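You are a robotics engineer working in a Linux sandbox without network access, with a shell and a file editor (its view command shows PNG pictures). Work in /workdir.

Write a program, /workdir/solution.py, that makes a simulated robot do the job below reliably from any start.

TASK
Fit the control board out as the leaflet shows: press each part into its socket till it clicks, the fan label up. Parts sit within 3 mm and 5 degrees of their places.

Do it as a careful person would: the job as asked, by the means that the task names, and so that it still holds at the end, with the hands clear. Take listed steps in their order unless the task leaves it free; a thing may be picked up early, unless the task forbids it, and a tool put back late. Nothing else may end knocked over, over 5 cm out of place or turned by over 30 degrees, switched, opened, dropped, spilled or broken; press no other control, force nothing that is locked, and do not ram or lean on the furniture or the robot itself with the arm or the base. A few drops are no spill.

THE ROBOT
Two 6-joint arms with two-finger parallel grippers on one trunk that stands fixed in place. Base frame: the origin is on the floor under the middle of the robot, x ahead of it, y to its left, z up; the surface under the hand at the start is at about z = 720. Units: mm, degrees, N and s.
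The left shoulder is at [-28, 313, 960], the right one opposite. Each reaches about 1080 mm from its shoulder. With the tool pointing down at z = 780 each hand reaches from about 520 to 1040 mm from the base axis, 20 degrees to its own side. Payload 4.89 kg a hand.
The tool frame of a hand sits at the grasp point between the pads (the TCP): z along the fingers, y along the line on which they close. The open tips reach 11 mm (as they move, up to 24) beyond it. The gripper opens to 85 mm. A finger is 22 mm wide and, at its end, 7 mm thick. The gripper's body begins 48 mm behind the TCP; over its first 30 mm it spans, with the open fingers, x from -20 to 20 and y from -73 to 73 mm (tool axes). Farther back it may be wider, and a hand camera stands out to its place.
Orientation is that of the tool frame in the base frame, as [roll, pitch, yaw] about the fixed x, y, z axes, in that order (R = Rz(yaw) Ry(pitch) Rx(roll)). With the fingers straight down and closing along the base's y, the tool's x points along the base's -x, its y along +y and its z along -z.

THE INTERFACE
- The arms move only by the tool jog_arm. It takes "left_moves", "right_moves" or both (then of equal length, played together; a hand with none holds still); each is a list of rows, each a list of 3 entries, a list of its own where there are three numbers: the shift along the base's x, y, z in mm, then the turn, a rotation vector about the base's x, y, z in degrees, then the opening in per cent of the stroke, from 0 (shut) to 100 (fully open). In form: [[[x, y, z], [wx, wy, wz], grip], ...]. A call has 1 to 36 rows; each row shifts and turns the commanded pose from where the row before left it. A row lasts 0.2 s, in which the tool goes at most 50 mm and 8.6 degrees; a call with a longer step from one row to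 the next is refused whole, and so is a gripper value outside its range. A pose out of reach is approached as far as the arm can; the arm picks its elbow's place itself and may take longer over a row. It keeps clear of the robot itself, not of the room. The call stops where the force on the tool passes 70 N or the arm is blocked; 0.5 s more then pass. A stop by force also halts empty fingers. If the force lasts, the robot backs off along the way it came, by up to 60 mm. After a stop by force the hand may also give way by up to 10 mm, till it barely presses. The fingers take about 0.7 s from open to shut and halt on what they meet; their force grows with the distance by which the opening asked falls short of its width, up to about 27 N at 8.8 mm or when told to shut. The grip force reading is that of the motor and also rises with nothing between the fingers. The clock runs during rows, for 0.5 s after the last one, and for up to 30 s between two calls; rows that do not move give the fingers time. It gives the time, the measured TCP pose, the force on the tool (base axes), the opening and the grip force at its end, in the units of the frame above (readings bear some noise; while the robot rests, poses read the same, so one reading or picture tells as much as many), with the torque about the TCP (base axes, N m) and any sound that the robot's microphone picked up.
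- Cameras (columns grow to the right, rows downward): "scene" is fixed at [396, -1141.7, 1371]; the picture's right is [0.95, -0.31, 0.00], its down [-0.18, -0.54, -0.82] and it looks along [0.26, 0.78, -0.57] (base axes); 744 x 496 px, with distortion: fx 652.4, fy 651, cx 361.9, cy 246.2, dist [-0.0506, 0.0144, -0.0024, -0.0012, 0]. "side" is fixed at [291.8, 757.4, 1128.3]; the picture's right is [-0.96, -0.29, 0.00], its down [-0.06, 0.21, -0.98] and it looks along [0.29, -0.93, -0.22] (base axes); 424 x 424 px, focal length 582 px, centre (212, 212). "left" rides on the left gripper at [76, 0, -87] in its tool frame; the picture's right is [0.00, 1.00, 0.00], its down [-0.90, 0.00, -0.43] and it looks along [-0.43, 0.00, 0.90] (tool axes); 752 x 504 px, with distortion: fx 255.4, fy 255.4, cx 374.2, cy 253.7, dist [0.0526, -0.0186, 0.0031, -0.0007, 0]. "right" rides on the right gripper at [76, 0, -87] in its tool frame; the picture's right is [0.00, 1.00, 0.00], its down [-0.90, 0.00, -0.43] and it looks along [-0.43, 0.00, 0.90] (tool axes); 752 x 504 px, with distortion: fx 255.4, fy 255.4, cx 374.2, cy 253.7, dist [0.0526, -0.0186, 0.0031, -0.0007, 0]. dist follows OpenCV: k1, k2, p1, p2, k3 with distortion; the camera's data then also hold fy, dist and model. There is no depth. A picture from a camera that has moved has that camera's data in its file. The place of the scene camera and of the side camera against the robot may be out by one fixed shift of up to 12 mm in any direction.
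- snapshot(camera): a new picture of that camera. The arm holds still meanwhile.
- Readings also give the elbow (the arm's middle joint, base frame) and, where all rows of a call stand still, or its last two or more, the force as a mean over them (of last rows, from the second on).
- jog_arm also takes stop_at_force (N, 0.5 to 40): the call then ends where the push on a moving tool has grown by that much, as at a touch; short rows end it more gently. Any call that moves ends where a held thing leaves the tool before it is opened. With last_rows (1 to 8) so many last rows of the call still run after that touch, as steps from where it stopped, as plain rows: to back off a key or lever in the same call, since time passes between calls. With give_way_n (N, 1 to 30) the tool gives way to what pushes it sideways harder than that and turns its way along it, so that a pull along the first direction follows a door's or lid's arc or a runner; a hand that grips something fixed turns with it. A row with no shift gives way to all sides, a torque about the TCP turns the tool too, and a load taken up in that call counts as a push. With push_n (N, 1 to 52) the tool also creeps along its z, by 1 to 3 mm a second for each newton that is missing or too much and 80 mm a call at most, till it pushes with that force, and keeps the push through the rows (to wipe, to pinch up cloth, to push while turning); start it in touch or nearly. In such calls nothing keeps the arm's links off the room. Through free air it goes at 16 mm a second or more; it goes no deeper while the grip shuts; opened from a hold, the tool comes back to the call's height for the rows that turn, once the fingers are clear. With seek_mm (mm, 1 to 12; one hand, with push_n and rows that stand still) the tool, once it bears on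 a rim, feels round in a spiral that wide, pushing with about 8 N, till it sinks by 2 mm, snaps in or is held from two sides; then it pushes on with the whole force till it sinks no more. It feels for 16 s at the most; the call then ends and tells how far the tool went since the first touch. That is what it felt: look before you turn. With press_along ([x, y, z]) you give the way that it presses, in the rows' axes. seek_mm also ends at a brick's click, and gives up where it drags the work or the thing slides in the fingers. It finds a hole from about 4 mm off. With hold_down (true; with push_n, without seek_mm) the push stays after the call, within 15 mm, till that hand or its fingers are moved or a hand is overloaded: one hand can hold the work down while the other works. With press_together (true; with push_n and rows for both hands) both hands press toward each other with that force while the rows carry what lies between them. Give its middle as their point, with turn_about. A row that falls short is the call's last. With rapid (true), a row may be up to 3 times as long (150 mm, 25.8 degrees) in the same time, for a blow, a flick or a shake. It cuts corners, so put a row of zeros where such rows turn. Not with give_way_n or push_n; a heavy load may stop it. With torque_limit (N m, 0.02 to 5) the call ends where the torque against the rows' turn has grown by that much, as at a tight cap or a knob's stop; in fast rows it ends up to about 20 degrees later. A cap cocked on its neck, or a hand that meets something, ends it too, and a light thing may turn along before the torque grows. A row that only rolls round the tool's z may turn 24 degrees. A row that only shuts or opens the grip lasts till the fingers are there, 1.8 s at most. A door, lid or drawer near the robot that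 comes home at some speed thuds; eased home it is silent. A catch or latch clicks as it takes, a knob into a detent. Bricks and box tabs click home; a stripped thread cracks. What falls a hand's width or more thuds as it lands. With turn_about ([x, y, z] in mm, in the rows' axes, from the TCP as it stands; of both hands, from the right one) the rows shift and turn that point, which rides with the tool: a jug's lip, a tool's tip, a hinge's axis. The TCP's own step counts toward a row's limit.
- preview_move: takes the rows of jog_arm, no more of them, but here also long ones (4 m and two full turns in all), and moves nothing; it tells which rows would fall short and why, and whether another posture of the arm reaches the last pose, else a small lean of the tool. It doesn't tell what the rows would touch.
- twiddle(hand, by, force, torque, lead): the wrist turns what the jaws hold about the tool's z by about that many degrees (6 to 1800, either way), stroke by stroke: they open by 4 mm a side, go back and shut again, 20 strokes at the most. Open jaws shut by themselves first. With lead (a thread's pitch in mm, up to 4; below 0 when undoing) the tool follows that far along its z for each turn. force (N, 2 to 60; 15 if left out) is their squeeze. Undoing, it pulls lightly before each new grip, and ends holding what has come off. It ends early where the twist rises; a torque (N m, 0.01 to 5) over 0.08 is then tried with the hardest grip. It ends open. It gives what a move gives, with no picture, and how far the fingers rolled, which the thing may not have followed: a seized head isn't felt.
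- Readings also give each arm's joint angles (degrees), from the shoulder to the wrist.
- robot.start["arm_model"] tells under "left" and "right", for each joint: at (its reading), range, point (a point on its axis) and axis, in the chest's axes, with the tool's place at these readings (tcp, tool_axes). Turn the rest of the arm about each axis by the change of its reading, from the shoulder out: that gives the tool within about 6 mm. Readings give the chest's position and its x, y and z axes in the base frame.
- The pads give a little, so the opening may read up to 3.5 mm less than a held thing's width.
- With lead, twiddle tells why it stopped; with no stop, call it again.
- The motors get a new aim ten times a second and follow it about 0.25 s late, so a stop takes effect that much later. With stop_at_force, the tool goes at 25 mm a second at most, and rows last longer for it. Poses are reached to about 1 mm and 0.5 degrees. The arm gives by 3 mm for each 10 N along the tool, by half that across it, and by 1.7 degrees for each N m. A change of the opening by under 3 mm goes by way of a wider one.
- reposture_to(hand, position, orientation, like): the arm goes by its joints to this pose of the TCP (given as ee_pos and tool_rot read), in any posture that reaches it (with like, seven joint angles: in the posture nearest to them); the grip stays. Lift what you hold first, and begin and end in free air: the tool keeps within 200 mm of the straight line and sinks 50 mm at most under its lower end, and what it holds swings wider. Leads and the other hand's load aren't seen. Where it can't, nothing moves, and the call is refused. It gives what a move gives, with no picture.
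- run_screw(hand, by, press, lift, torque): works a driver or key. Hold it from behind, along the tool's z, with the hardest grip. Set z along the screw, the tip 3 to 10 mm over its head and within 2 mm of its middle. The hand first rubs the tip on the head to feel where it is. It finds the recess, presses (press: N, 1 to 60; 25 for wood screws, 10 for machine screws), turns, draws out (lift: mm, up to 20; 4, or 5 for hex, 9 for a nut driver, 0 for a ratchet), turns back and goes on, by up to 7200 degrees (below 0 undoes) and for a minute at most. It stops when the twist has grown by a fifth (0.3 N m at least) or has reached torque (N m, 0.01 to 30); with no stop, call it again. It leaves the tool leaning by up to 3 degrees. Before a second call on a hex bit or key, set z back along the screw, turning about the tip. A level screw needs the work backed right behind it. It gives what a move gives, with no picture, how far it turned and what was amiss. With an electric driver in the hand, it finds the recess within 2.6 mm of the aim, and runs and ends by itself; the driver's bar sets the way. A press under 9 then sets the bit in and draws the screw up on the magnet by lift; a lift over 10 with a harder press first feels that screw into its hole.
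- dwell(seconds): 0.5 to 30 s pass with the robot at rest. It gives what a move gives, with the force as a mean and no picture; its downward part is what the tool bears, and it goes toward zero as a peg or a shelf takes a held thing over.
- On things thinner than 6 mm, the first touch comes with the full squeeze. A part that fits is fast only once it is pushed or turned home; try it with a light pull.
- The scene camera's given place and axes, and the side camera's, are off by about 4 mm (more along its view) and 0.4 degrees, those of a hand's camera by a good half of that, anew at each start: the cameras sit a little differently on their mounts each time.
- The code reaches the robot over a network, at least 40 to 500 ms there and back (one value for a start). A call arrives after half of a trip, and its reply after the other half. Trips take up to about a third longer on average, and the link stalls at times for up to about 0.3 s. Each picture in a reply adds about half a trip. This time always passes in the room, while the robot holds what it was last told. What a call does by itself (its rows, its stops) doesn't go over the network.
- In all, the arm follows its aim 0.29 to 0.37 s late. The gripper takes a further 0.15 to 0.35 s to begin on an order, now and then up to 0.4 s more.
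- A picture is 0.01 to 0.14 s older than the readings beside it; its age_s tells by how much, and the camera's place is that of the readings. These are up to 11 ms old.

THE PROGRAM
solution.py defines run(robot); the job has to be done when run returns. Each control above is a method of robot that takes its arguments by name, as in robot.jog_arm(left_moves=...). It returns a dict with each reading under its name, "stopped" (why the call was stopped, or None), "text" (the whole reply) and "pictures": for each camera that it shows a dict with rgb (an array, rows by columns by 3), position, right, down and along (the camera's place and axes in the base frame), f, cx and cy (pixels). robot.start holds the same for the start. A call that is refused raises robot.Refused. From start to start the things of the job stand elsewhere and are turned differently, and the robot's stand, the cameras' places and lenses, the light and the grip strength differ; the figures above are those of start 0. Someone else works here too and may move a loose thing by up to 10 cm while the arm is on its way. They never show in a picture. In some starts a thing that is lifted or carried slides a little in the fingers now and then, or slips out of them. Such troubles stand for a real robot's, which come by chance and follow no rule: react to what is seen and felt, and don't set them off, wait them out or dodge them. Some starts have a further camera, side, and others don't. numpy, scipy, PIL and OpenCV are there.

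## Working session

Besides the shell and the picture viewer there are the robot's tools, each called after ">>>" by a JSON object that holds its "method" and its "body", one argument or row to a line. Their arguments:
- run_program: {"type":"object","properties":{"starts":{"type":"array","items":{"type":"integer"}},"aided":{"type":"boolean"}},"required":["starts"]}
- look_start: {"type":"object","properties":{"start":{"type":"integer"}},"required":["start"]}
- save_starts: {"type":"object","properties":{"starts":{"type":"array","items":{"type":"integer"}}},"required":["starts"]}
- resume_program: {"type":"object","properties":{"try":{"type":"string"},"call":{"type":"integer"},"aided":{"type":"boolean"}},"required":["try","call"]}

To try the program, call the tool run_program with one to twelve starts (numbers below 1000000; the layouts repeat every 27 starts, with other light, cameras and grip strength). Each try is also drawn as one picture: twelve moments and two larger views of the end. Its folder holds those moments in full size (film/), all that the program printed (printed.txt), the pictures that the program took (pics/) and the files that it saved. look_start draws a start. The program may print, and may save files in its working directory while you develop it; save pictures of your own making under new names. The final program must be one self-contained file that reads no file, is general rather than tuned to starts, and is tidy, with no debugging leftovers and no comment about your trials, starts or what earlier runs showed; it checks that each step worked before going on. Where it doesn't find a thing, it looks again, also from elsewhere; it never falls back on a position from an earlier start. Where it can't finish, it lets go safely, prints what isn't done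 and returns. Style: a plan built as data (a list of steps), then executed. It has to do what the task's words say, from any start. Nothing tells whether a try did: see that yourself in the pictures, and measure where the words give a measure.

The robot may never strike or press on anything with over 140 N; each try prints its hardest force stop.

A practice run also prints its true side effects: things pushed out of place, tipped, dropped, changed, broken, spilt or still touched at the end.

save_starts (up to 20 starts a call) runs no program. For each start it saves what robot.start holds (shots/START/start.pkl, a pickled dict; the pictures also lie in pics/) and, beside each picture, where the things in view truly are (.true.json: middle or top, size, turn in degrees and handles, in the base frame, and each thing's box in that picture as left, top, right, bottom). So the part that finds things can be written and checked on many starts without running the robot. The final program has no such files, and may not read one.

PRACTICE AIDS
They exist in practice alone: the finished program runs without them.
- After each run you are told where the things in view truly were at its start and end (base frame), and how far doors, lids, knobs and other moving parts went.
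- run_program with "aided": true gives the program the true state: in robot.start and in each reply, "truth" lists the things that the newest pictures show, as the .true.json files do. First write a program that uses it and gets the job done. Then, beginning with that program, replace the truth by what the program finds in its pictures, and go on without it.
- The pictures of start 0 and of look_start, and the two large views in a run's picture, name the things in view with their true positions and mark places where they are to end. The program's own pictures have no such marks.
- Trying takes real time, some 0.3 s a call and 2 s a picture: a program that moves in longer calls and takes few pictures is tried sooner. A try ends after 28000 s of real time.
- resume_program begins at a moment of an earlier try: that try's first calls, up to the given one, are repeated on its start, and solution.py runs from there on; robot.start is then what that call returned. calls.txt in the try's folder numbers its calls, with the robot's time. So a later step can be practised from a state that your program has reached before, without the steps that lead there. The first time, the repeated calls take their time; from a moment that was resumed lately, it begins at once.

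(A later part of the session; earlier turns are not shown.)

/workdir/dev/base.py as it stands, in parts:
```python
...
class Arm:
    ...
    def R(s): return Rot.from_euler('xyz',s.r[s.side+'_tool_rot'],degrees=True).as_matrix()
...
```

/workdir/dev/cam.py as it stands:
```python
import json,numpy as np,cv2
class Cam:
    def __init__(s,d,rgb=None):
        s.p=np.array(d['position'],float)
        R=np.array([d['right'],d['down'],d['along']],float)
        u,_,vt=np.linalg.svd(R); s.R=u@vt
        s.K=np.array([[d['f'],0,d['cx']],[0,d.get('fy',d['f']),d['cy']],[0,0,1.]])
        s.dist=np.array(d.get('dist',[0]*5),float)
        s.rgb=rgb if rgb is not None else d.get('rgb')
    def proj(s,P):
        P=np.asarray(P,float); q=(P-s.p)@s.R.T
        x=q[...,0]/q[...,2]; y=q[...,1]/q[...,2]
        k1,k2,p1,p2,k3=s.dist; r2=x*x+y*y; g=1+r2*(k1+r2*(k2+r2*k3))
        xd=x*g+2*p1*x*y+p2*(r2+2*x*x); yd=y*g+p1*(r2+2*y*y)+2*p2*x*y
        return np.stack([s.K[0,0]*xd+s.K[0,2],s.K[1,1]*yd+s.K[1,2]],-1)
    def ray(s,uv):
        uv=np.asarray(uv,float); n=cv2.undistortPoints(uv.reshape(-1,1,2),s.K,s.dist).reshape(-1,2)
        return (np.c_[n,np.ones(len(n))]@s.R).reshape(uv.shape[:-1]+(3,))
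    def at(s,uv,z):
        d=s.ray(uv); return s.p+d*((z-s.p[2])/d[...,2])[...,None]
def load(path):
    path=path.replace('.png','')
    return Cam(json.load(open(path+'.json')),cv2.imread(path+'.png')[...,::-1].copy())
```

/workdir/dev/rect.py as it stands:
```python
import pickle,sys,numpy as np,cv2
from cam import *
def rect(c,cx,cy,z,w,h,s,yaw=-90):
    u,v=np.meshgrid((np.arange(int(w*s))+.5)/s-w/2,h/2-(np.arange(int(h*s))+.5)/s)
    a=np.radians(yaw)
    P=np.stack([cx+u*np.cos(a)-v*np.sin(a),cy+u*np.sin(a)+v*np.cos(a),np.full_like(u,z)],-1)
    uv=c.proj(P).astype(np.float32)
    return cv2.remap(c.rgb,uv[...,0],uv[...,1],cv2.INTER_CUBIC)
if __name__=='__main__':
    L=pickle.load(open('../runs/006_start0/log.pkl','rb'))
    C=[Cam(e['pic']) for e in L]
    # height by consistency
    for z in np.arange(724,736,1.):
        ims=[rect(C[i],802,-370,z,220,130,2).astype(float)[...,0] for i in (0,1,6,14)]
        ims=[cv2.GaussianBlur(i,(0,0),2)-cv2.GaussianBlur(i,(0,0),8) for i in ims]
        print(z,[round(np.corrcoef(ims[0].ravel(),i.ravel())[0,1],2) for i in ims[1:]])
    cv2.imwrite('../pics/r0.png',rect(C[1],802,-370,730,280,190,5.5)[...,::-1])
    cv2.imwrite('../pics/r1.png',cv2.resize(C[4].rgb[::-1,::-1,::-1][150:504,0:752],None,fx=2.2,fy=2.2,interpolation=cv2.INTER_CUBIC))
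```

View /workdir/start0/pics/000_scene.png

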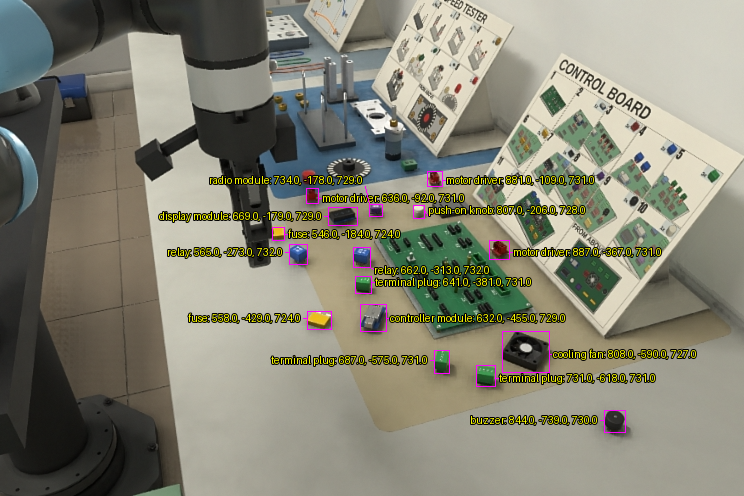

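View /workdir/start0/pics/000_right.png

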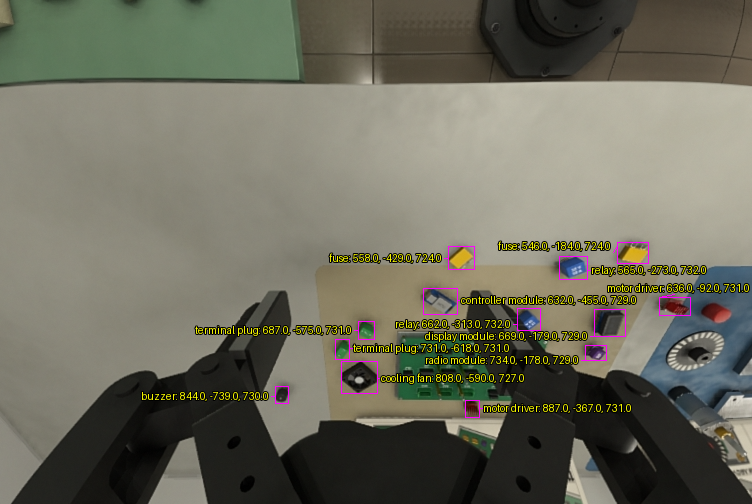

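```bash
cd /workdir; ls -la pics | head -80; cat dev/ba.py; cat dev/crops.py; cat dev/show.py
```

```text
total 48344
drwxr-xr-x 2 agent agent    4096 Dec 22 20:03 .
drwxr-xr-x 7 agent agent    4096 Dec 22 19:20 ..
-rw-r--r-- 1 agent agent 2031599 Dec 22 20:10 c0.png
-rw-r--r-- 1 agent agent 1188824 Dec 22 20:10 c1.png
-rw-r--r-- 1 agent agent 1535102 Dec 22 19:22 e0.png
-rw-r--r-- 1 agent agent 1522260 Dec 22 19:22 e1.png
-rw-r--r-- 1 agent agent 1517650 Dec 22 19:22 e10.png
-rw-r--r-- 1 agent agent 1510936 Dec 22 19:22 e11.png
-rw-r--r-- 1 agent agent 1420355 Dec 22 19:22 e12.png
-rw-r--r-- 1 agent agent 1415710 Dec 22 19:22 e13.png
-rw-r--r-- 1 agent agent 1421037 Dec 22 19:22 e14.png
-rw-r--r-- 1 agent agent 1423466 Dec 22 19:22 e15.png
-rw-r--r-- 1 agent agent 1410910 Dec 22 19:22 e16.png
-rw-r--r-- 1 agent agent 1431413 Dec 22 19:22 e17.png
-rw-r--r-- 1 agent agent 1398823 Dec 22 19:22 e18.png
-rw-r--r-- 1 agent agent 1497378 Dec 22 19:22 e19.png
-rw-r--r-- 1 agent agent 1464415 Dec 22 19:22 e2.png
-rw-r--r-- 1 agent agent 1549045 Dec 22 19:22 e3.png
-rw-r--r-- 1 agent agent 1475640 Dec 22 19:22 e4.png
-rw-r--r-- 1 agent agent 1620353 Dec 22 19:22 e5.png
-rw-r--r-- 1 agent agent 1729885 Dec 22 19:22 e6.png
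-rw-r--r-- 1 agent agent 1621840 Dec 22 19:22 e7.png
-rw-r--r-- 1 agent agent 1534831 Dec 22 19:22 e8.png
-rw-r--r-- 1 agent agent 1632253 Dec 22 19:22 e9.png
-rw-r--r-- 1 agent agent 3175257 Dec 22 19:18 mont0.png
-rw-r--r-- 1 agent agent 3134553 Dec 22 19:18 mont1.png
-rw-r--r-- 1 agent agent 3173387 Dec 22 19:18 mont2.png
-rw-r--r-- 1 agent agent 1298056 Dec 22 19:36 r0.png
-rw-r--r-- 1 agent agent 1119534 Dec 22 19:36 r1.png
-rw-r--r-- 1 agent agent 2129121 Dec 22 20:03 t.png
-rw-r--r-- 1 agent agent 2062575 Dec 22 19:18 z0.png
import pickle,sys,numpy as np,cv2,copy
from cam import *
from rect import rect
from scipy.optimize import least_squares
from scipy.spatial.transform import Rotation as Rot
np.set_printoptions(suppress=True,linewidth=200,precision=2)
px=dict(K1=(258,402,384,267),K2=(490,632,384,267),M1=(770,924,383,287),M2=(990,1146,383,287),M3=(1210,1365,383,287),MCU=(314,568,692,532),J1=(770,925,666,532),J2=(990,1146,666,532),J3=(1209,1364,666,532),BZ=(1418,1540,636,535),LCD=(282,493,983,812),RF=(823,963,963,849),F1=(1058,1233,930,882),F2=(1311,1486,930,882))
names=list(px)
R0=np.array([[(a-900)/5.5,(b-900)/5.5,(633-c)/5.5,(633-d)/5.5] for a,b,c,d in px.values()])
L=pickle.load(open('../runs/006_start0/log.pkl','rb'))
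C0=[Cam(e['pic']) for e in L][:-1]
def fix(c,m):
    c=copy.copy(c); c.p=c.p+m[:3]@c.R; c.R=Rot.from_rotvec(m[3:6],degrees=True).as_matrix()@c.R; return c
def world(b,P):
    a=np.radians(b[3]); R=np.array([[np.cos(a),-np.sin(a),0],[np.sin(a),np.cos(a),0],[0,0,1]]); return P@R.T+b[:3]
idx=[]
for k in range(len(R0)):
    for e in range(4):
        ln=R0[k,3]-R0[k,2] if e<2 else R0[k,1]-R0[k,0]
        for t in np.linspace(0.1,0.9,int(ln/2)): idx.append((k,e,t))
idx=np.array(idx); K=idx[:,0].astype(int); E=idx[:,1].astype(int); T=idx[:,2]
def pts(R):
    r=R[K]; x=np.where(E<2,r[np.arange(len(K)),np.minimum(E,1)],r[:,0]+T*(r[:,1]-r[:,0])); y=np.where(E<2,r[:,2]+T*(r[:,3]-r[:,2]),r[np.arange(len(K)),np.maximum(E,2)])
    return np.c_[x,y,0*x]
D=np.where((E<2)[:,None],[0,1.,0],[1.,0,0])
def measure(c,b,R,rad):
    P=pts(R); uv=c.proj(world(b,P)); t=c.proj(world(b,P+D*.2))-uv; t/=np.linalg.norm(t,axis=1)[:,None]; n=t[:,::-1]*[1,-1]
    s=np.arange(-rad-2,rad+2.01,.25)
    g=c.rgb[...,0].astype(np.float32); prof=0
    for o in (-1,0,1):
        q=(uv[:,None]+s[None,:,None]*n[:,None]+o*t[:,None]).astype(np.float32)
        prof=prof+cv2.remap(g,q[...,0],q[...,1],cv2.INTER_CUBIC)/3
    ridge=np.minimum(prof[:,8:-8]-prof[:,:-16],prof[:,8:-8]-prof[:,16:])
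    j=ridge.argmax(1); i=np.arange(len(j)); ok=(ridge[i,j]>18)&(j>0)&(j<ridge.shape[1]-1)&(uv[:,0]>5)&(uv[:,0]<747)&(uv[:,1]>5)&(uv[:,1]<400)&((world(b,P)-c.p)@c.R[2]>50)
    return ok,uv+s[8:-8][j][:,None]*n,n
b=np.array([802+(522.5-633)/5.5,-370-(900-770)/5.5,730,-90.]); m=np.zeros(6); R=R0.copy()
for it,(rad,use,free) in enumerate([(4,[0,1,2,3,4,5],0),(3,[0,1,2,3,4,5,12,13],0),(6,None,0),(4,None,0),(3,None,1),(2,None,1),(2,None,1)]):
    use=use or range(len(C0))
    M={i:measure(fix(C0[i],m),b,R,rad) for i in use}
    def res(x):
        RR=R+ (x[10:].reshape(-1,4) if free else 0); W=world(x[6:10],pts(RR))
        out=[((fix(C0[i],x[:6]).proj(W[ok])-uv[ok])*n[ok]).sum(1) for i,(ok,uv,n) in M.items()]
        return np.concatenate(out+[x[:3]/3,x[3:6]/.5]+([x[10:]*.3] if free else []))
    x=least_squares(res,np.r_[m,b,np.zeros(R.size if free else 0)],loss='cauchy',f_scale=0.4).x
    r=res(x); m=x[:6]; b=x[6:10]
    if free: R=R+x[10:].reshape(-1,4)
    print(it,m,b,len(r),np.median(abs(r)))
for nme,r in zip(names,R): print(nme,(r[0]+r[1])/2,(r[2]+r[3])/2,r[1]-r[0],r[3]-r[2]) if 0 else print(nme,np.array([(r[0]+r[1])/2,(r[2]+r[3])/2,r[1]-r[0],r[3]-r[2]]))
for i,(ok,uv,n) in M.items():
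    f=lambda x:((fix(C0[i],m).proj(world(b+[x[0],x[1],x[2],x[3]],pts(R)[ok]))-uv[ok])*n[ok]).sum(1)
    x=least_squares(f,np.zeros(4),loss='cauchy',f_scale=.4).x
    print(i,ok.sum(),np.median(abs(f(np.zeros(4)))).round(2),x,np.median(abs(f(x))).round(2))
pickle.dump((m,b,R,names),open('ba0.pkl','wb'))
import pickle,sys,numpy as np,cv2
from cam import *
L=pickle.load(open(sys.argv[1],'rb'))
ims=[]
for e in L:
    if '|' not in e['tag']: continue
    name,i,yaw,back=e['tag'].split('|')
    c=Cam(e['pic'])
    ts=[t for t in e['truth'] if t['name']==name]
    t=min(ts,key=lambda t:np.linalg.norm(np.array(t['centre'][:2])-e['p'][:2]))
    uv=c.proj(t['centre']); h=64 if name in('cooling fan','controller module','display module') else 40
    im=cv2.warpAffine(c.rgb,np.array([[160/h,0,160-uv[0]*160/h],[0,160/h,160-uv[1]*160/h]]),(320,320),flags=cv2.INTER_CUBIC)[::-1,::-1,::-1].copy()
    im=(255*(im/255.)**.7).astype(np.uint8)
    cv2.putText(im,f"{t['yaw']} {yaw} {back}",(3,15),0,0.5,(255,255,255),1)
    ims.append(im)
ims+=[ims[0]*0]*(-len(ims)%6)
cv2.imwrite('../pics/c0.png',np.vstack([np.hstack(ims[i:i+6]) for i in range(0,len(ims),6)]))
g=[]
for e in L:
    if e['tag']=='gripper':
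        c=Cam(e['pic']); R=e['R']; ax=0 if abs(R[:,0]@c.R[0])>.7 else 1
        u,v=np.meshgrid(np.arange(-130,130,.6),np.arange(-260,40,.6))
        uv=c.proj(e['p']+u[...,None]*R[:,ax]+v[...,None]*R[:,2]).astype(np.float32)
        im=cv2.remap(c.rgb,uv[...,0],uv[...,1],cv2.INTER_CUBIC)[...,::-1]; im=(255*(im/255.)**.6).astype(np.uint8)
        for k in range(-120,121,40): cv2.line(im,(int((k+130)/.6),0),(int((k+130)/.6),500),(0,255,255),1); cv2.putText(im,str(k),(int((k+130)/.6),12),0,.4,(0,0,255),1)
        for k in range(-240,41,40): cv2.line(im,(0,int((k+260)/.6)),(500,int((k+260)/.6)),(0,255,255),1); cv2.putText(im,str(k),(0,int((k+260)/.6)),0,.4,(0,0,255),1)
        g.append(im)
if g: cv2.imwrite('../pics/c1.png',np.hstack(g))
import pickle,sys,numpy as np,cv2
from cam import *
L=pickle.load(open('../runs/009_start0/log.pkl','rb'))
from scipy.spatial.transform import Rotation as Rot
for k,e in enumerate(L):
    if e['tag'] in('held','above'):
        t=min(e['truth'],key=lambda t:np.linalg.norm(np.array(t['centre'])-e['p']+[0,0,23]))
        yaw=e['read']['right_tool_rot'][2]
        print(k,e['tag'],t['name'][:7],np.round(e['R'].T@(t['centre']-e['p']),1),round((t['yaw']-yaw+45)%90-45,1),t['tilt'],e['read']['right_grip_width'],e['read']['time_s'],end=' | ' if e['tag']=='held' else '\n')
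ims=[L[k]['pic']['rgb'][::-1,::-1,::-1][100:400,176:576] for k in (27,28,29,57,58,59,67,68,69)]
cv2.imwrite('../pics/t.png',cv2.resize(np.vstack([np.hstack(ims[i:i+3]) for i in (0,3,6)]),None,fx=1.3,fy=1.3,interpolation=cv2.INTER_CUBIC))
```

View /workdir/pics/c0.png

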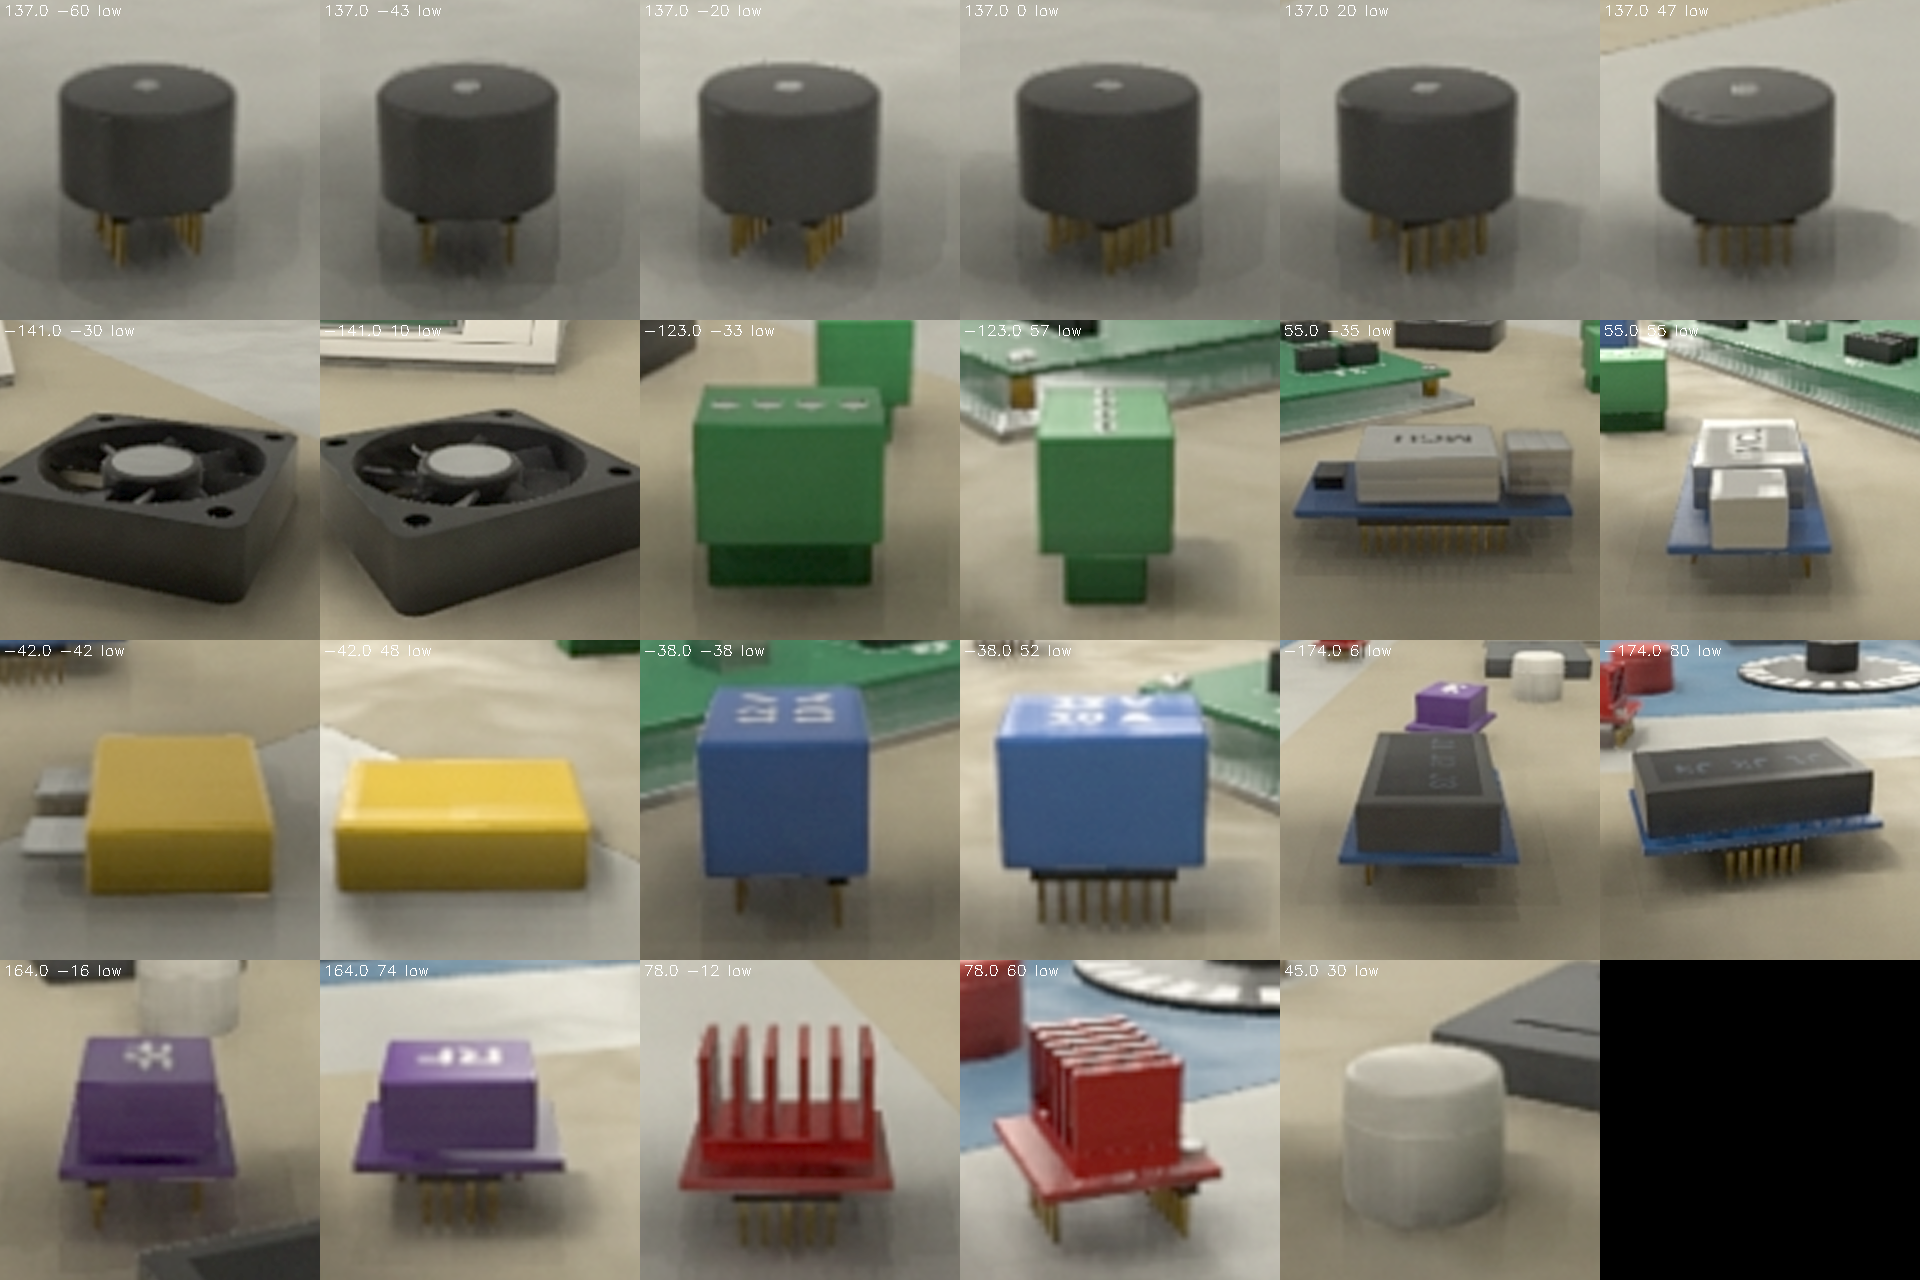

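```bash
cd /workdir/dev; cp ../pics/c0.png ../pics/low.png; python3 - <<'E'
import pickle
L=pickle.load(open('../runs/005_start0/log.pkl','rb'))
print(len(L),[e['tag'] for e in L][:12], L[0]['p'], L[0]['pic'].keys())
E
python3 crops.py ../runs/005_start0/log.pkl; python3 -c "
import cv2;print(cv2.imread('../pics/c0.png').shape)"
```

```text
48 ['controller module|0|0|0', 'controller module|0|0|76', 'controller module|0|0|-30', 'controller module|0|90|0', 'controller module|0|-90|0', 'motor driver|1|0|0', 'motor driver|1|0|76', 'motor driver|1|0|-30', 'motor driver|1|90|0', 'motor driver|1|-90|0', 'relay|4|0|0', 'relay|4|0|76'] [ 632.  -457.9  771.7] dict_keys(['position', 'right', 'down', 'along', 'f', 'cx', 'cy', 'fy', 'dist', 'model', 'age_s', 'rgb'])
(2560, 1920, 3)
```

View /workdir/pics/r0.png

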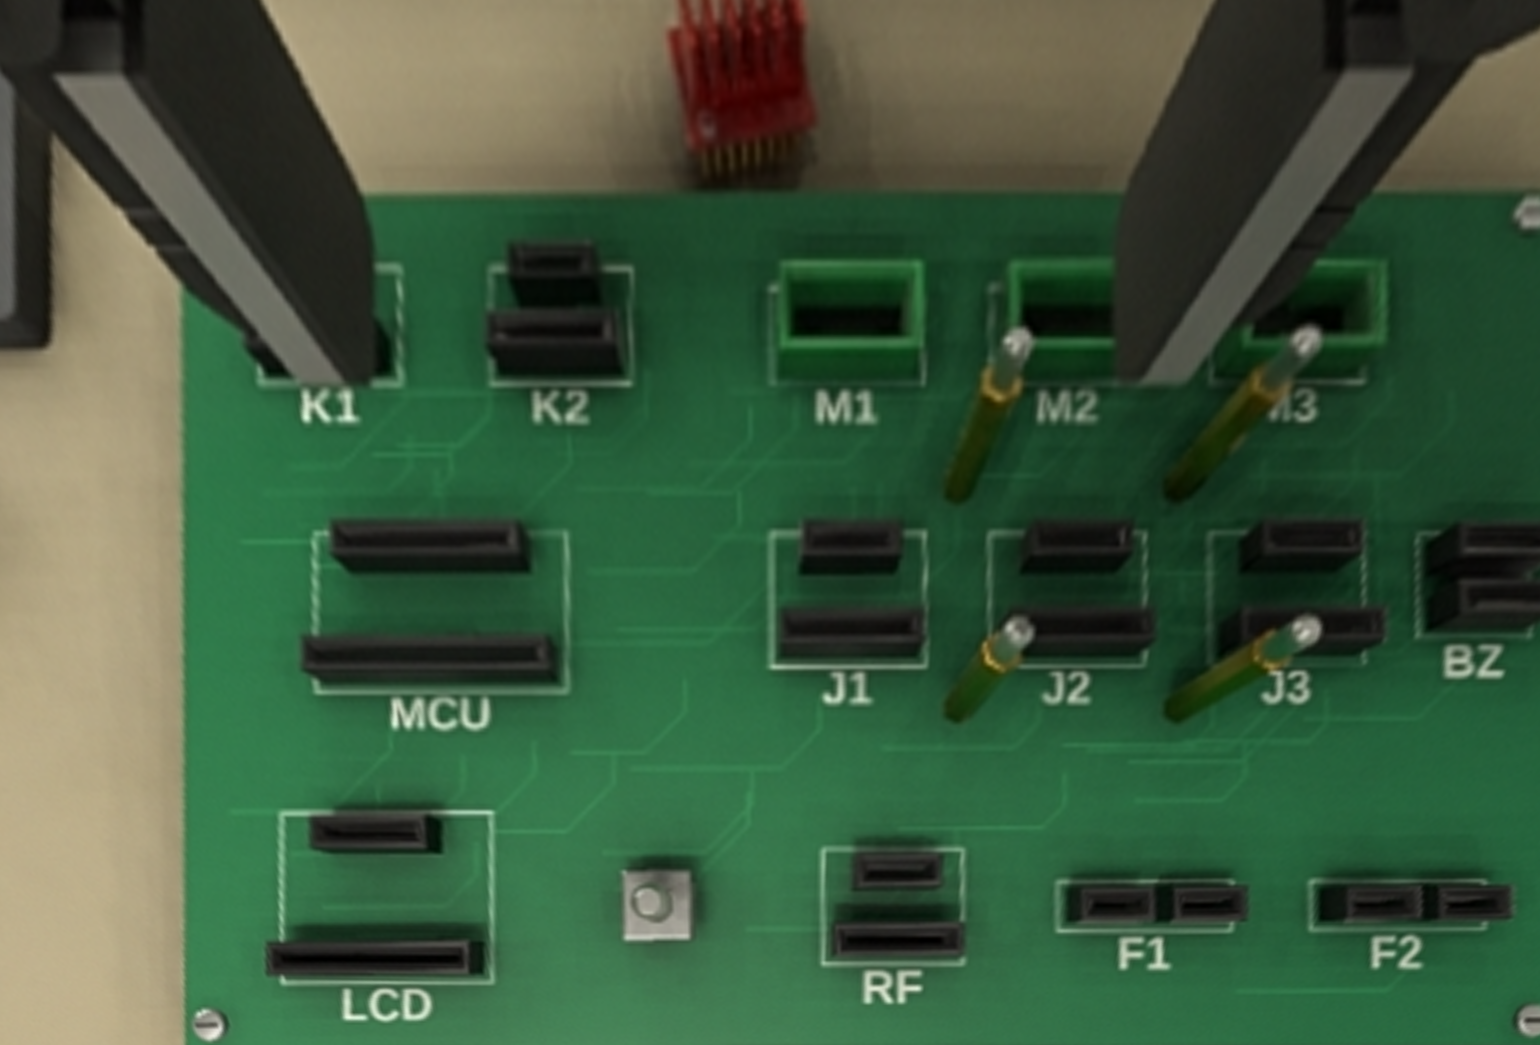

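```bash
cd /workdir/dev; python3 -c "
import cv2;im=cv2.imread('../pics/c0.png');cv2.imwrite('../pics/t.png',cv2.resize(im,None,fx=.7,fy=.7,interpolation=cv2.INTER_AREA))"
```

```text
(no output)
```

View /workdir/pics/t.png

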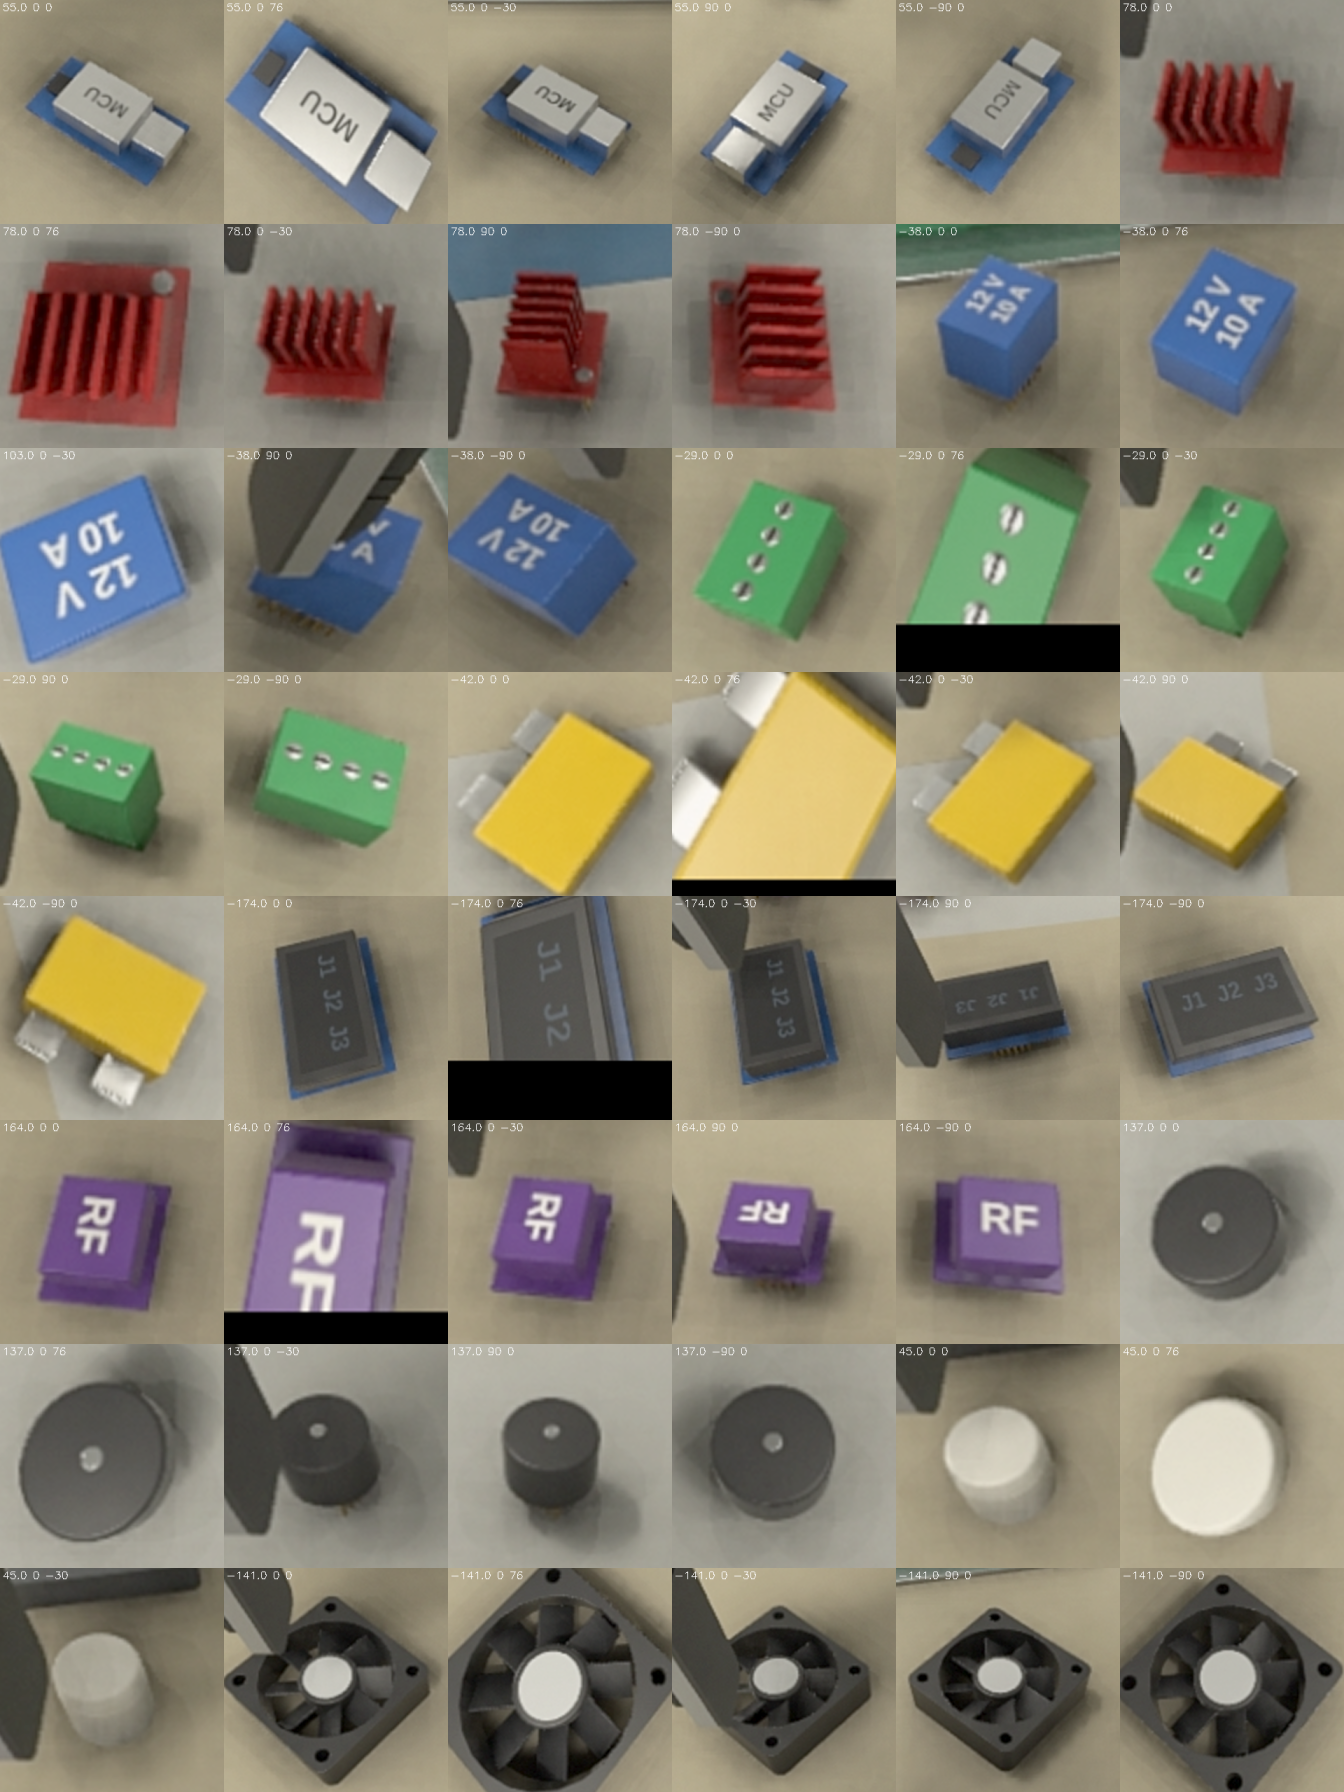

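```bash
cd /workdir; ls runs/009_start0 runs/009_start0/pics | head -30; head -c 900 runs/009_start0/calls.txt; du -sh runs; df -h . | tail -1; cat runs/009_start0/pics/$(ls runs/009_start0/pics | grep json | sed -n 12p) | head -c 700; echo; python3 - <<'E'
import pickle,numpy as np
from scipy.spatial.transform import Rotation as Rot
np.set_printoptions(suppress=True,precision=2,linewidth=200)
for s in range(27):
    d=pickle.load(open(f'shots/{s}/start.pkl','rb'))
    p=np.array(d['right_ee_pos']);R=Rot.from_euler('xyz',d['right_tool_rot'],degrees=True).as_matrix()
    c=d['pictures']['right']
    print(s,p,np.round(d['right_tool_rot']),np.round(d['left_ee_pos']),R.T@(c['position']-p),R.T@c['along'],c['f'],c['rgb'].shape[:2],np.round(c['dist'][:2],2))
print(d['arm_model']['right']); print([k for k in d])
E
```

```text
runs/009_start0:
calls.txt
film
film.png
log.pkl
pics
printed.txt
solution.py

runs/009_start0/pics:
000_left.json
000_left.png
000_right.json
000_right.png
000_scene.json
000_scene.png
000_side.json
000_side.png
005_right.json
005_right.png
009_right.json
009_right.png
020_right.json
020_right.png
029_right.json
029_right.png
045_right.json
045_right.png
050_right.json
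050_right.png
1 2.5 s jog_arm
2 4.8 s jog_arm
3 6.8 s jog_arm
4 7.0 s snapshot
5 9.3 s jog_arm
6 10.5 s jog_arm
7 11.5 s jog_arm
8 11.7 s snapshot
9 12.8 s jog_arm
10 13.8 s jog_arm
11 14.9 s jog_arm
12 15.9 s jog_arm
13 16.9 s jog_arm
14 17.9 s jog_arm
15 19.5 s jog_arm
16 20.8 s jog_arm
17 21.0 s snapshot
18 23.2 s jog_arm
19 26.4 s jog_arm
20 27.4 s jog_arm
21 28.6 s jog_arm
22 29.7 s jog_arm
23 30.7 s jog_arm
24 30.9 s snapshot
25 32.1 s jog_arm
26 33.1 s jog_arm
27 34.1 s jog_arm
28 35.1 s jog_arm
29 36.1 s jog_arm
30 37.1 s jog_arm
31 40.0 s jog_arm
32 42.7 s jog_arm
33 45.5 s jog_arm
34 47.8 s jog_arm
35 49.0 s jog_arm
36 50.0 s jog_arm
37 50.2 s snapshot
38 51.9 s jog_arm
39 55.1 s jog_arm
40 56.5 s jog_arm
41 56.7 s snapshot
42 58.0 s jog_arm
43 59.0 s jog_arm
44 60.2 s jog_arm
45 61.2 s jog_arm
46 61.4 s snapshot
47 62.5 s jog_arm
48 63.6 s jog_arm
49 64.6 s jog_arm
50 65.7 s jog_arm
51 66.9351M	runs
/dev/vda        252G  2.0G   80G   3% /
{"position": [812.0, -384.2, 910.4], "right": [-0.2007, 0.9796, -0.0054], "down": [0.8827, 0.1832, 0.4327], "along": [0.4249, 0.0821, -0.9016], "f": 255.4, "cx": 374.2, "cy": 253.7, "fy": 255.4, "dist": [0.0526, -0.0186, 0.0031, -0.0007, 0], "model": "radial", "age_s": 0.035}
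0 [ 459.1 -558.5  982.5] [-180.    0. -180.] [ 466.  -86. 1058.] [ 76.3   -0.27 -86.6 ] [-0.43 -0.    0.9 ] 255.4 (504, 752) [ 0.05 -0.02]
1 [ 448.6 -552.8 1069.5] [180.   0. 180.] [ 469.  -67. 1075.] [ 76.35  -0.2  -86.53] [-0.43 -0.    0.9 ] 255.4 (504, 752) [ 0.05 -0.02]
2 [ 447.8 -556.7 1046.4] [ 180.    0. -180.] [ 560.  -10. 1038.] [ 75.55   0.7  -86.53] [-0.43 -0.    0.9 ] 255.4 (504, 752) [ 0.05 -0.02]
3 [ 450.7 -593.8 1076.5] [-180.    0. -180.] [ 465.  -92. 1052.] [ 75.8    0.78 -86.9 ] [-0.43  0.    0.9 ] 255.4 (504, 752) [ 0.05 -0.02]
4 [ 489.  -533.3 1062.1] [-180.    0.  180.] [ 466.  -87. 1053.] [ 75.65   0.5  -86.73] [-0.43 -0.    0.9 ] 255.4 (504, 752) [ 0.05 -0.02]
5 [ 457.4 -642.4 1020.8] [-180.    0. -180.] [ 560.  -28. 1035.] [ 75.85   0.3  -86.93] [-0.43 -0.    0.9 ] 255.4 (504, 752) [ 0.05 -0.02]
6 [ 431.  -485.8 1037.3] [180.   0. 180.] [470. -65. 990.] [ 75.2   0.4 -86.8] [-0.43 -0.    0.9 ] 255.4 (504, 752) [ 0.05 -0.02]
7 [ 420.  -458.6 1041.9] [ 180.    0. -180.] [ 558.  -50. 1052.] [ 76.2   0.4 -86.7] [-0.43  0.    0.9 ] 255.4 (504, 752) [ 0.05 -0.02]
8 [ 523.3 -568.2 1044.7] [180.   0. 180.] [ 560.  -29. 1070.] [ 75.35  -0.3  -86.63] [-0.43  0.    0.9 ] 255.4 (504, 752) [ 0.05 -0.02]
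9 [ 461.  -585.8 1053. ] [-180.    0. -180.] [ 559.  -39. 1041.] [ 75.6   -0.52 -86.8 ] [-0.43  0.    0.9 ] 255.4 (504, 752) [ 0.05 -0.02]
10 [ 496.6 -471.9 1026.1] [-180.    0. -180.] [ 560.  -15. 1029.] [ 76.45  -0.2  -86.63] [-0.43  0.    0.9 ] 255.4 (504, 752) [ 0.05 -0.02]
11 [ 481.3 -474.5 1012.5] [-180.    0. -180.] [ 559.   36. 1076.] [ 75.9   0.6 -86.7] [-0.43  0.    0.9 ] 255.4 (504, 752) [ 0.05 -0.02]
12 [ 432.4 -582.9 1069.8] [-180.    0. -180.] [ 468.  -78. 1068.] [ 76.8   -0.62 -86.1 ] [-0.43  0.    0.9 ] 255.4 (504, 752) [ 0.05 -0.02]
13 [ 377.7 -498.4 1074.1] [-180.    0. -180.] [ 559.  -36. 1026.] [ 76.05   0.78 -86.63] [-0.43 -0.    0.9 ] 255.4 (504, 752) [ 0.05 -0.02]
14 [ 398.7 -459.8 1041.7] [-180.    0.  180.] [ 559.   44. 1043.] [ 75.6   0.5 -86.9] [-0.43  0.    0.9 ] 255.4 (504, 752) [ 0.05 -0.02]
15 [ 521.3 -568.9 1085.4] [-180.    0. -180.] [ 560.  -14. 1085.] [ 76.45  -0.2  -86.93] [-0.43  0.    0.9 ] 255.4 (504, 752) [ 0.05 -0.02]
16 [ 403.8 -465.1 1017.5] [180.   0. 180.] [ 556.  -72. 1065.] [ 76.1  -0.4 -86.8] [-0.43  0.    0.9 ] 255.4 (504, 752) [ 0.05 -0.02]
17 [ 434.3 -478.9 1036.4] [ 180.    0. -180.] [ 560.  -22. 1062.] [ 75.35  -0.8  -86.33] [-0.43 -0.    0.9 ] 255.4 (504, 752) [ 0.05 -0.02]
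18 [ 430.4 -512.6 1042. ] [-180.    0. -180.] [ 468.  -75. 1007.] [ 76.05  -0.02 -86.93] [-0.43 -0.    0.9 ] 255.4 (504, 752) [ 0.05 -0.02]
19 [ 386.3 -589.4 1013.6] [-180.    0. -180.] [ 561.   -7. 1072.] [ 75.6    0.48 -86.4 ] [-0.43 -0.    0.9 ] 255.4 (504, 752) [ 0.05 -0.02]
20 [ 638.7 -485.9 1025. ] [-180.    0.  180.] [560.   2. 996.] [ 75.4  -0.4 -86.7] [-0.43 -0.    0.9 ] 255.4 (504, 752) [ 0.05 -0.02]
21 [ 374.6 -564.6  980.3] [ 180.    0. -180.] [ 558.  -47. 1077.] [ 76.2    0.03 -86.6 ] [-0.43 -0.    0.9 ] 255.4 (504, 752) [ 0.05 -0.02]
22 [ 363.5 -535.8 1073. ] [-180.    0. -180.] [ 560.   -5. 1041.] [ 75.1   -0.77 -86.6 ] [-0.43 -0.    0.9 ] 255.4 (504, 752) [ 0.05 -0.02]
23 [ 460.8 -545.7 1033.3] [180.   0. 180.] [ 473.  -36. 1010.] [ 75.25   0.   -86.83] [-0.43  0.    0.9 ] 255.4 (504, 752) [ 0.05 -0.02]
24 [ 512.6 -480.6 1049.5] [-180.    0.  180.] [ 560.  -18. 1085.] [ 76.2  -0.3 -86.6] [-0.43  0.    0.9 ] 255.4 (504, 752) [ 0.05 -0.02]
25 [ 528.1 -565.3 1014. ] [ 180.    0. -180.] [ 560.  -26. 1057.] [ 76.    -0.57 -86.5 ] [-0.43 -0.    0.9 ] 255.4 (504, 752) [ 0.05 -0.02]
26 [ 446.4 -469.9 1002.5] [-180.    0.  180.] [554. -87. 989.] [ 76.2  -0.5 -86.6] [-0.43  0.    0.9 ] 255.4 (504, 752) [ 0.05 -0.02]
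{'at': [-27.51, -14.34, 0.0, 123.28, 108.96, 89.98, -27.52], 'range': [[-170.0, 170.0], [-95.0, 112.0], [0.0, 0.0], [2.0, 164.0], [-66.0, 273.0], [-170.0, 170.0], [-175.0, 175.0]], 'point': [[60.0, -420.0, 0.0], [123.8, -297.6, 0.0], [123.8, -297.6, 0.0], [-30.1, -365.2, 411.8], [298.7, -536.5, 284.5], [357.4, -423.8, 284.5], [446.1, -470.0, 184.5]], 'axis': [[0.0, 0.0, 1.0], [0.4619, 0.8869, 0.0], [0.0, 0.0, 0.0], [0.4619, 0.8869, 0.0], [-0.4619, -0.8869, 0.0], [-0.8869, 0.4619, -0.0003], [0.0004, 0.0002, -1.0]], 'slides': [False, False, False, False, False, False, False], 'tcp': [446.2, -470.0, 42.5], 'tool_axes': [[-1.0, -0.0002, -0.0004], [-0.0002, 1.0, 0.0002], [0.0004, 0.0002, -1.0]]}
['stopped', 'text', 'time_s', 'left_ee_pos', 'left_tool_rot', 'left_contact_force', 'left_ft_torque', 'left_grip_width', 'left_grip_force', 'left_joint angles', 'left_elbow', 'right_ee_pos', 'right_tool_rot', 'right_contact_force', 'right_ft_torque', 'right_grip_width', 'right_grip_force', 'right_joint angles', 'right_elbow', 'chest position', 'chest axes', 'pictures', 'arm_model']
```

```bash
cd /workdir/dev; python3 - <<'E'
import pickle,numpy as np,cv2
from cam import *
from scipy.spatial.transform import Rotation as Rot
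L=pickle.load(open('../runs/009_start0/log.pkl','rb'))
print([(k,e['tag'],round(e['read']['right_grip_width'])) for k,e in enumerate(L)][:30])
def fix(c,m):
    c.p=c.p+m[:3]@c.R; c.R=Rot.from_rotvec(m[3:6],degrees=True).as_matrix()@c.R; return c
out=[]
ws=np.array([e['read']['right_grip_width'] for e in L])
for w in (85,49,21):
    k=int(np.argmin(abs(ws-w))); e=L[k]; c=fix(Cam(e['pic']),np.array([-1.78,-0.6,-1.6,-.06,.07,-.16])); R=e['R']
    u,v=np.meshgrid(np.arange(-90,90,.3),np.arange(-80,40,.3))
    uv=c.proj(e['p']+u[...,None]*R[:,1]+v[...,None]*R[:,2]+11*R[:,0]).astype(np.float32)
    im=cv2.remap(c.rgb,uv[...,0],uv[...,1],cv2.INTER_CUBIC)[...,::-1]; im=(255*(im/255.)**.5).astype(np.uint8)
    for k in range(-80,81,20): cv2.line(im,(int((k+90)/.3),0),(int((k+90)/.3),500),(0,255,255),1); cv2.putText(im,str(k),(int((k+90)/.3),12),0,.4,(0,0,255),1)
    for k in range(-80,41,20): cv2.line(im,(0,int((k+80)/.3)),(600,int((k+80)/.3)),(0,255,255),1); cv2.putText(im,str(k),(0,int((k+80)/.3)),0,.4,(0,0,255),1)
    cv2.putText(im,str(e['read']['right_grip_width']),(300,390),0,.6,(0,0,255),2)
    out.append(im)
cv2.imwrite('../pics/t.png',np.hstack(out))
E
```

```text
[(0, 'pre', 37), (1, 'grasp', 37), (2, 'held', 20), (3, 'above', 20), (4, 'done', 30), (5, 'pre', 36), (6, 'grasp', 36), (7, 'held', 20), (8, 'above', 20), (9, 'done', 30), (10, 'pre', 36), (11, 'grasp', 36), (12, 'held', 20), (13, 'above', 20), (14, 'done', 30), (15, 'pre', 36), (16, 'grasp', 36), (17, 'held', 20), (18, 'above', 20), (19, 'done', 30), (20, 'pre', 35), (21, 'grasp', 35), (22, 'held', 19), (23, 'above', 19), (24, 'done', 29), (25, 'pre', 35), (26, 'grasp', 35), (27, 'held', 19), (28, 'above', 0), (29, 'done', 29)]
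```

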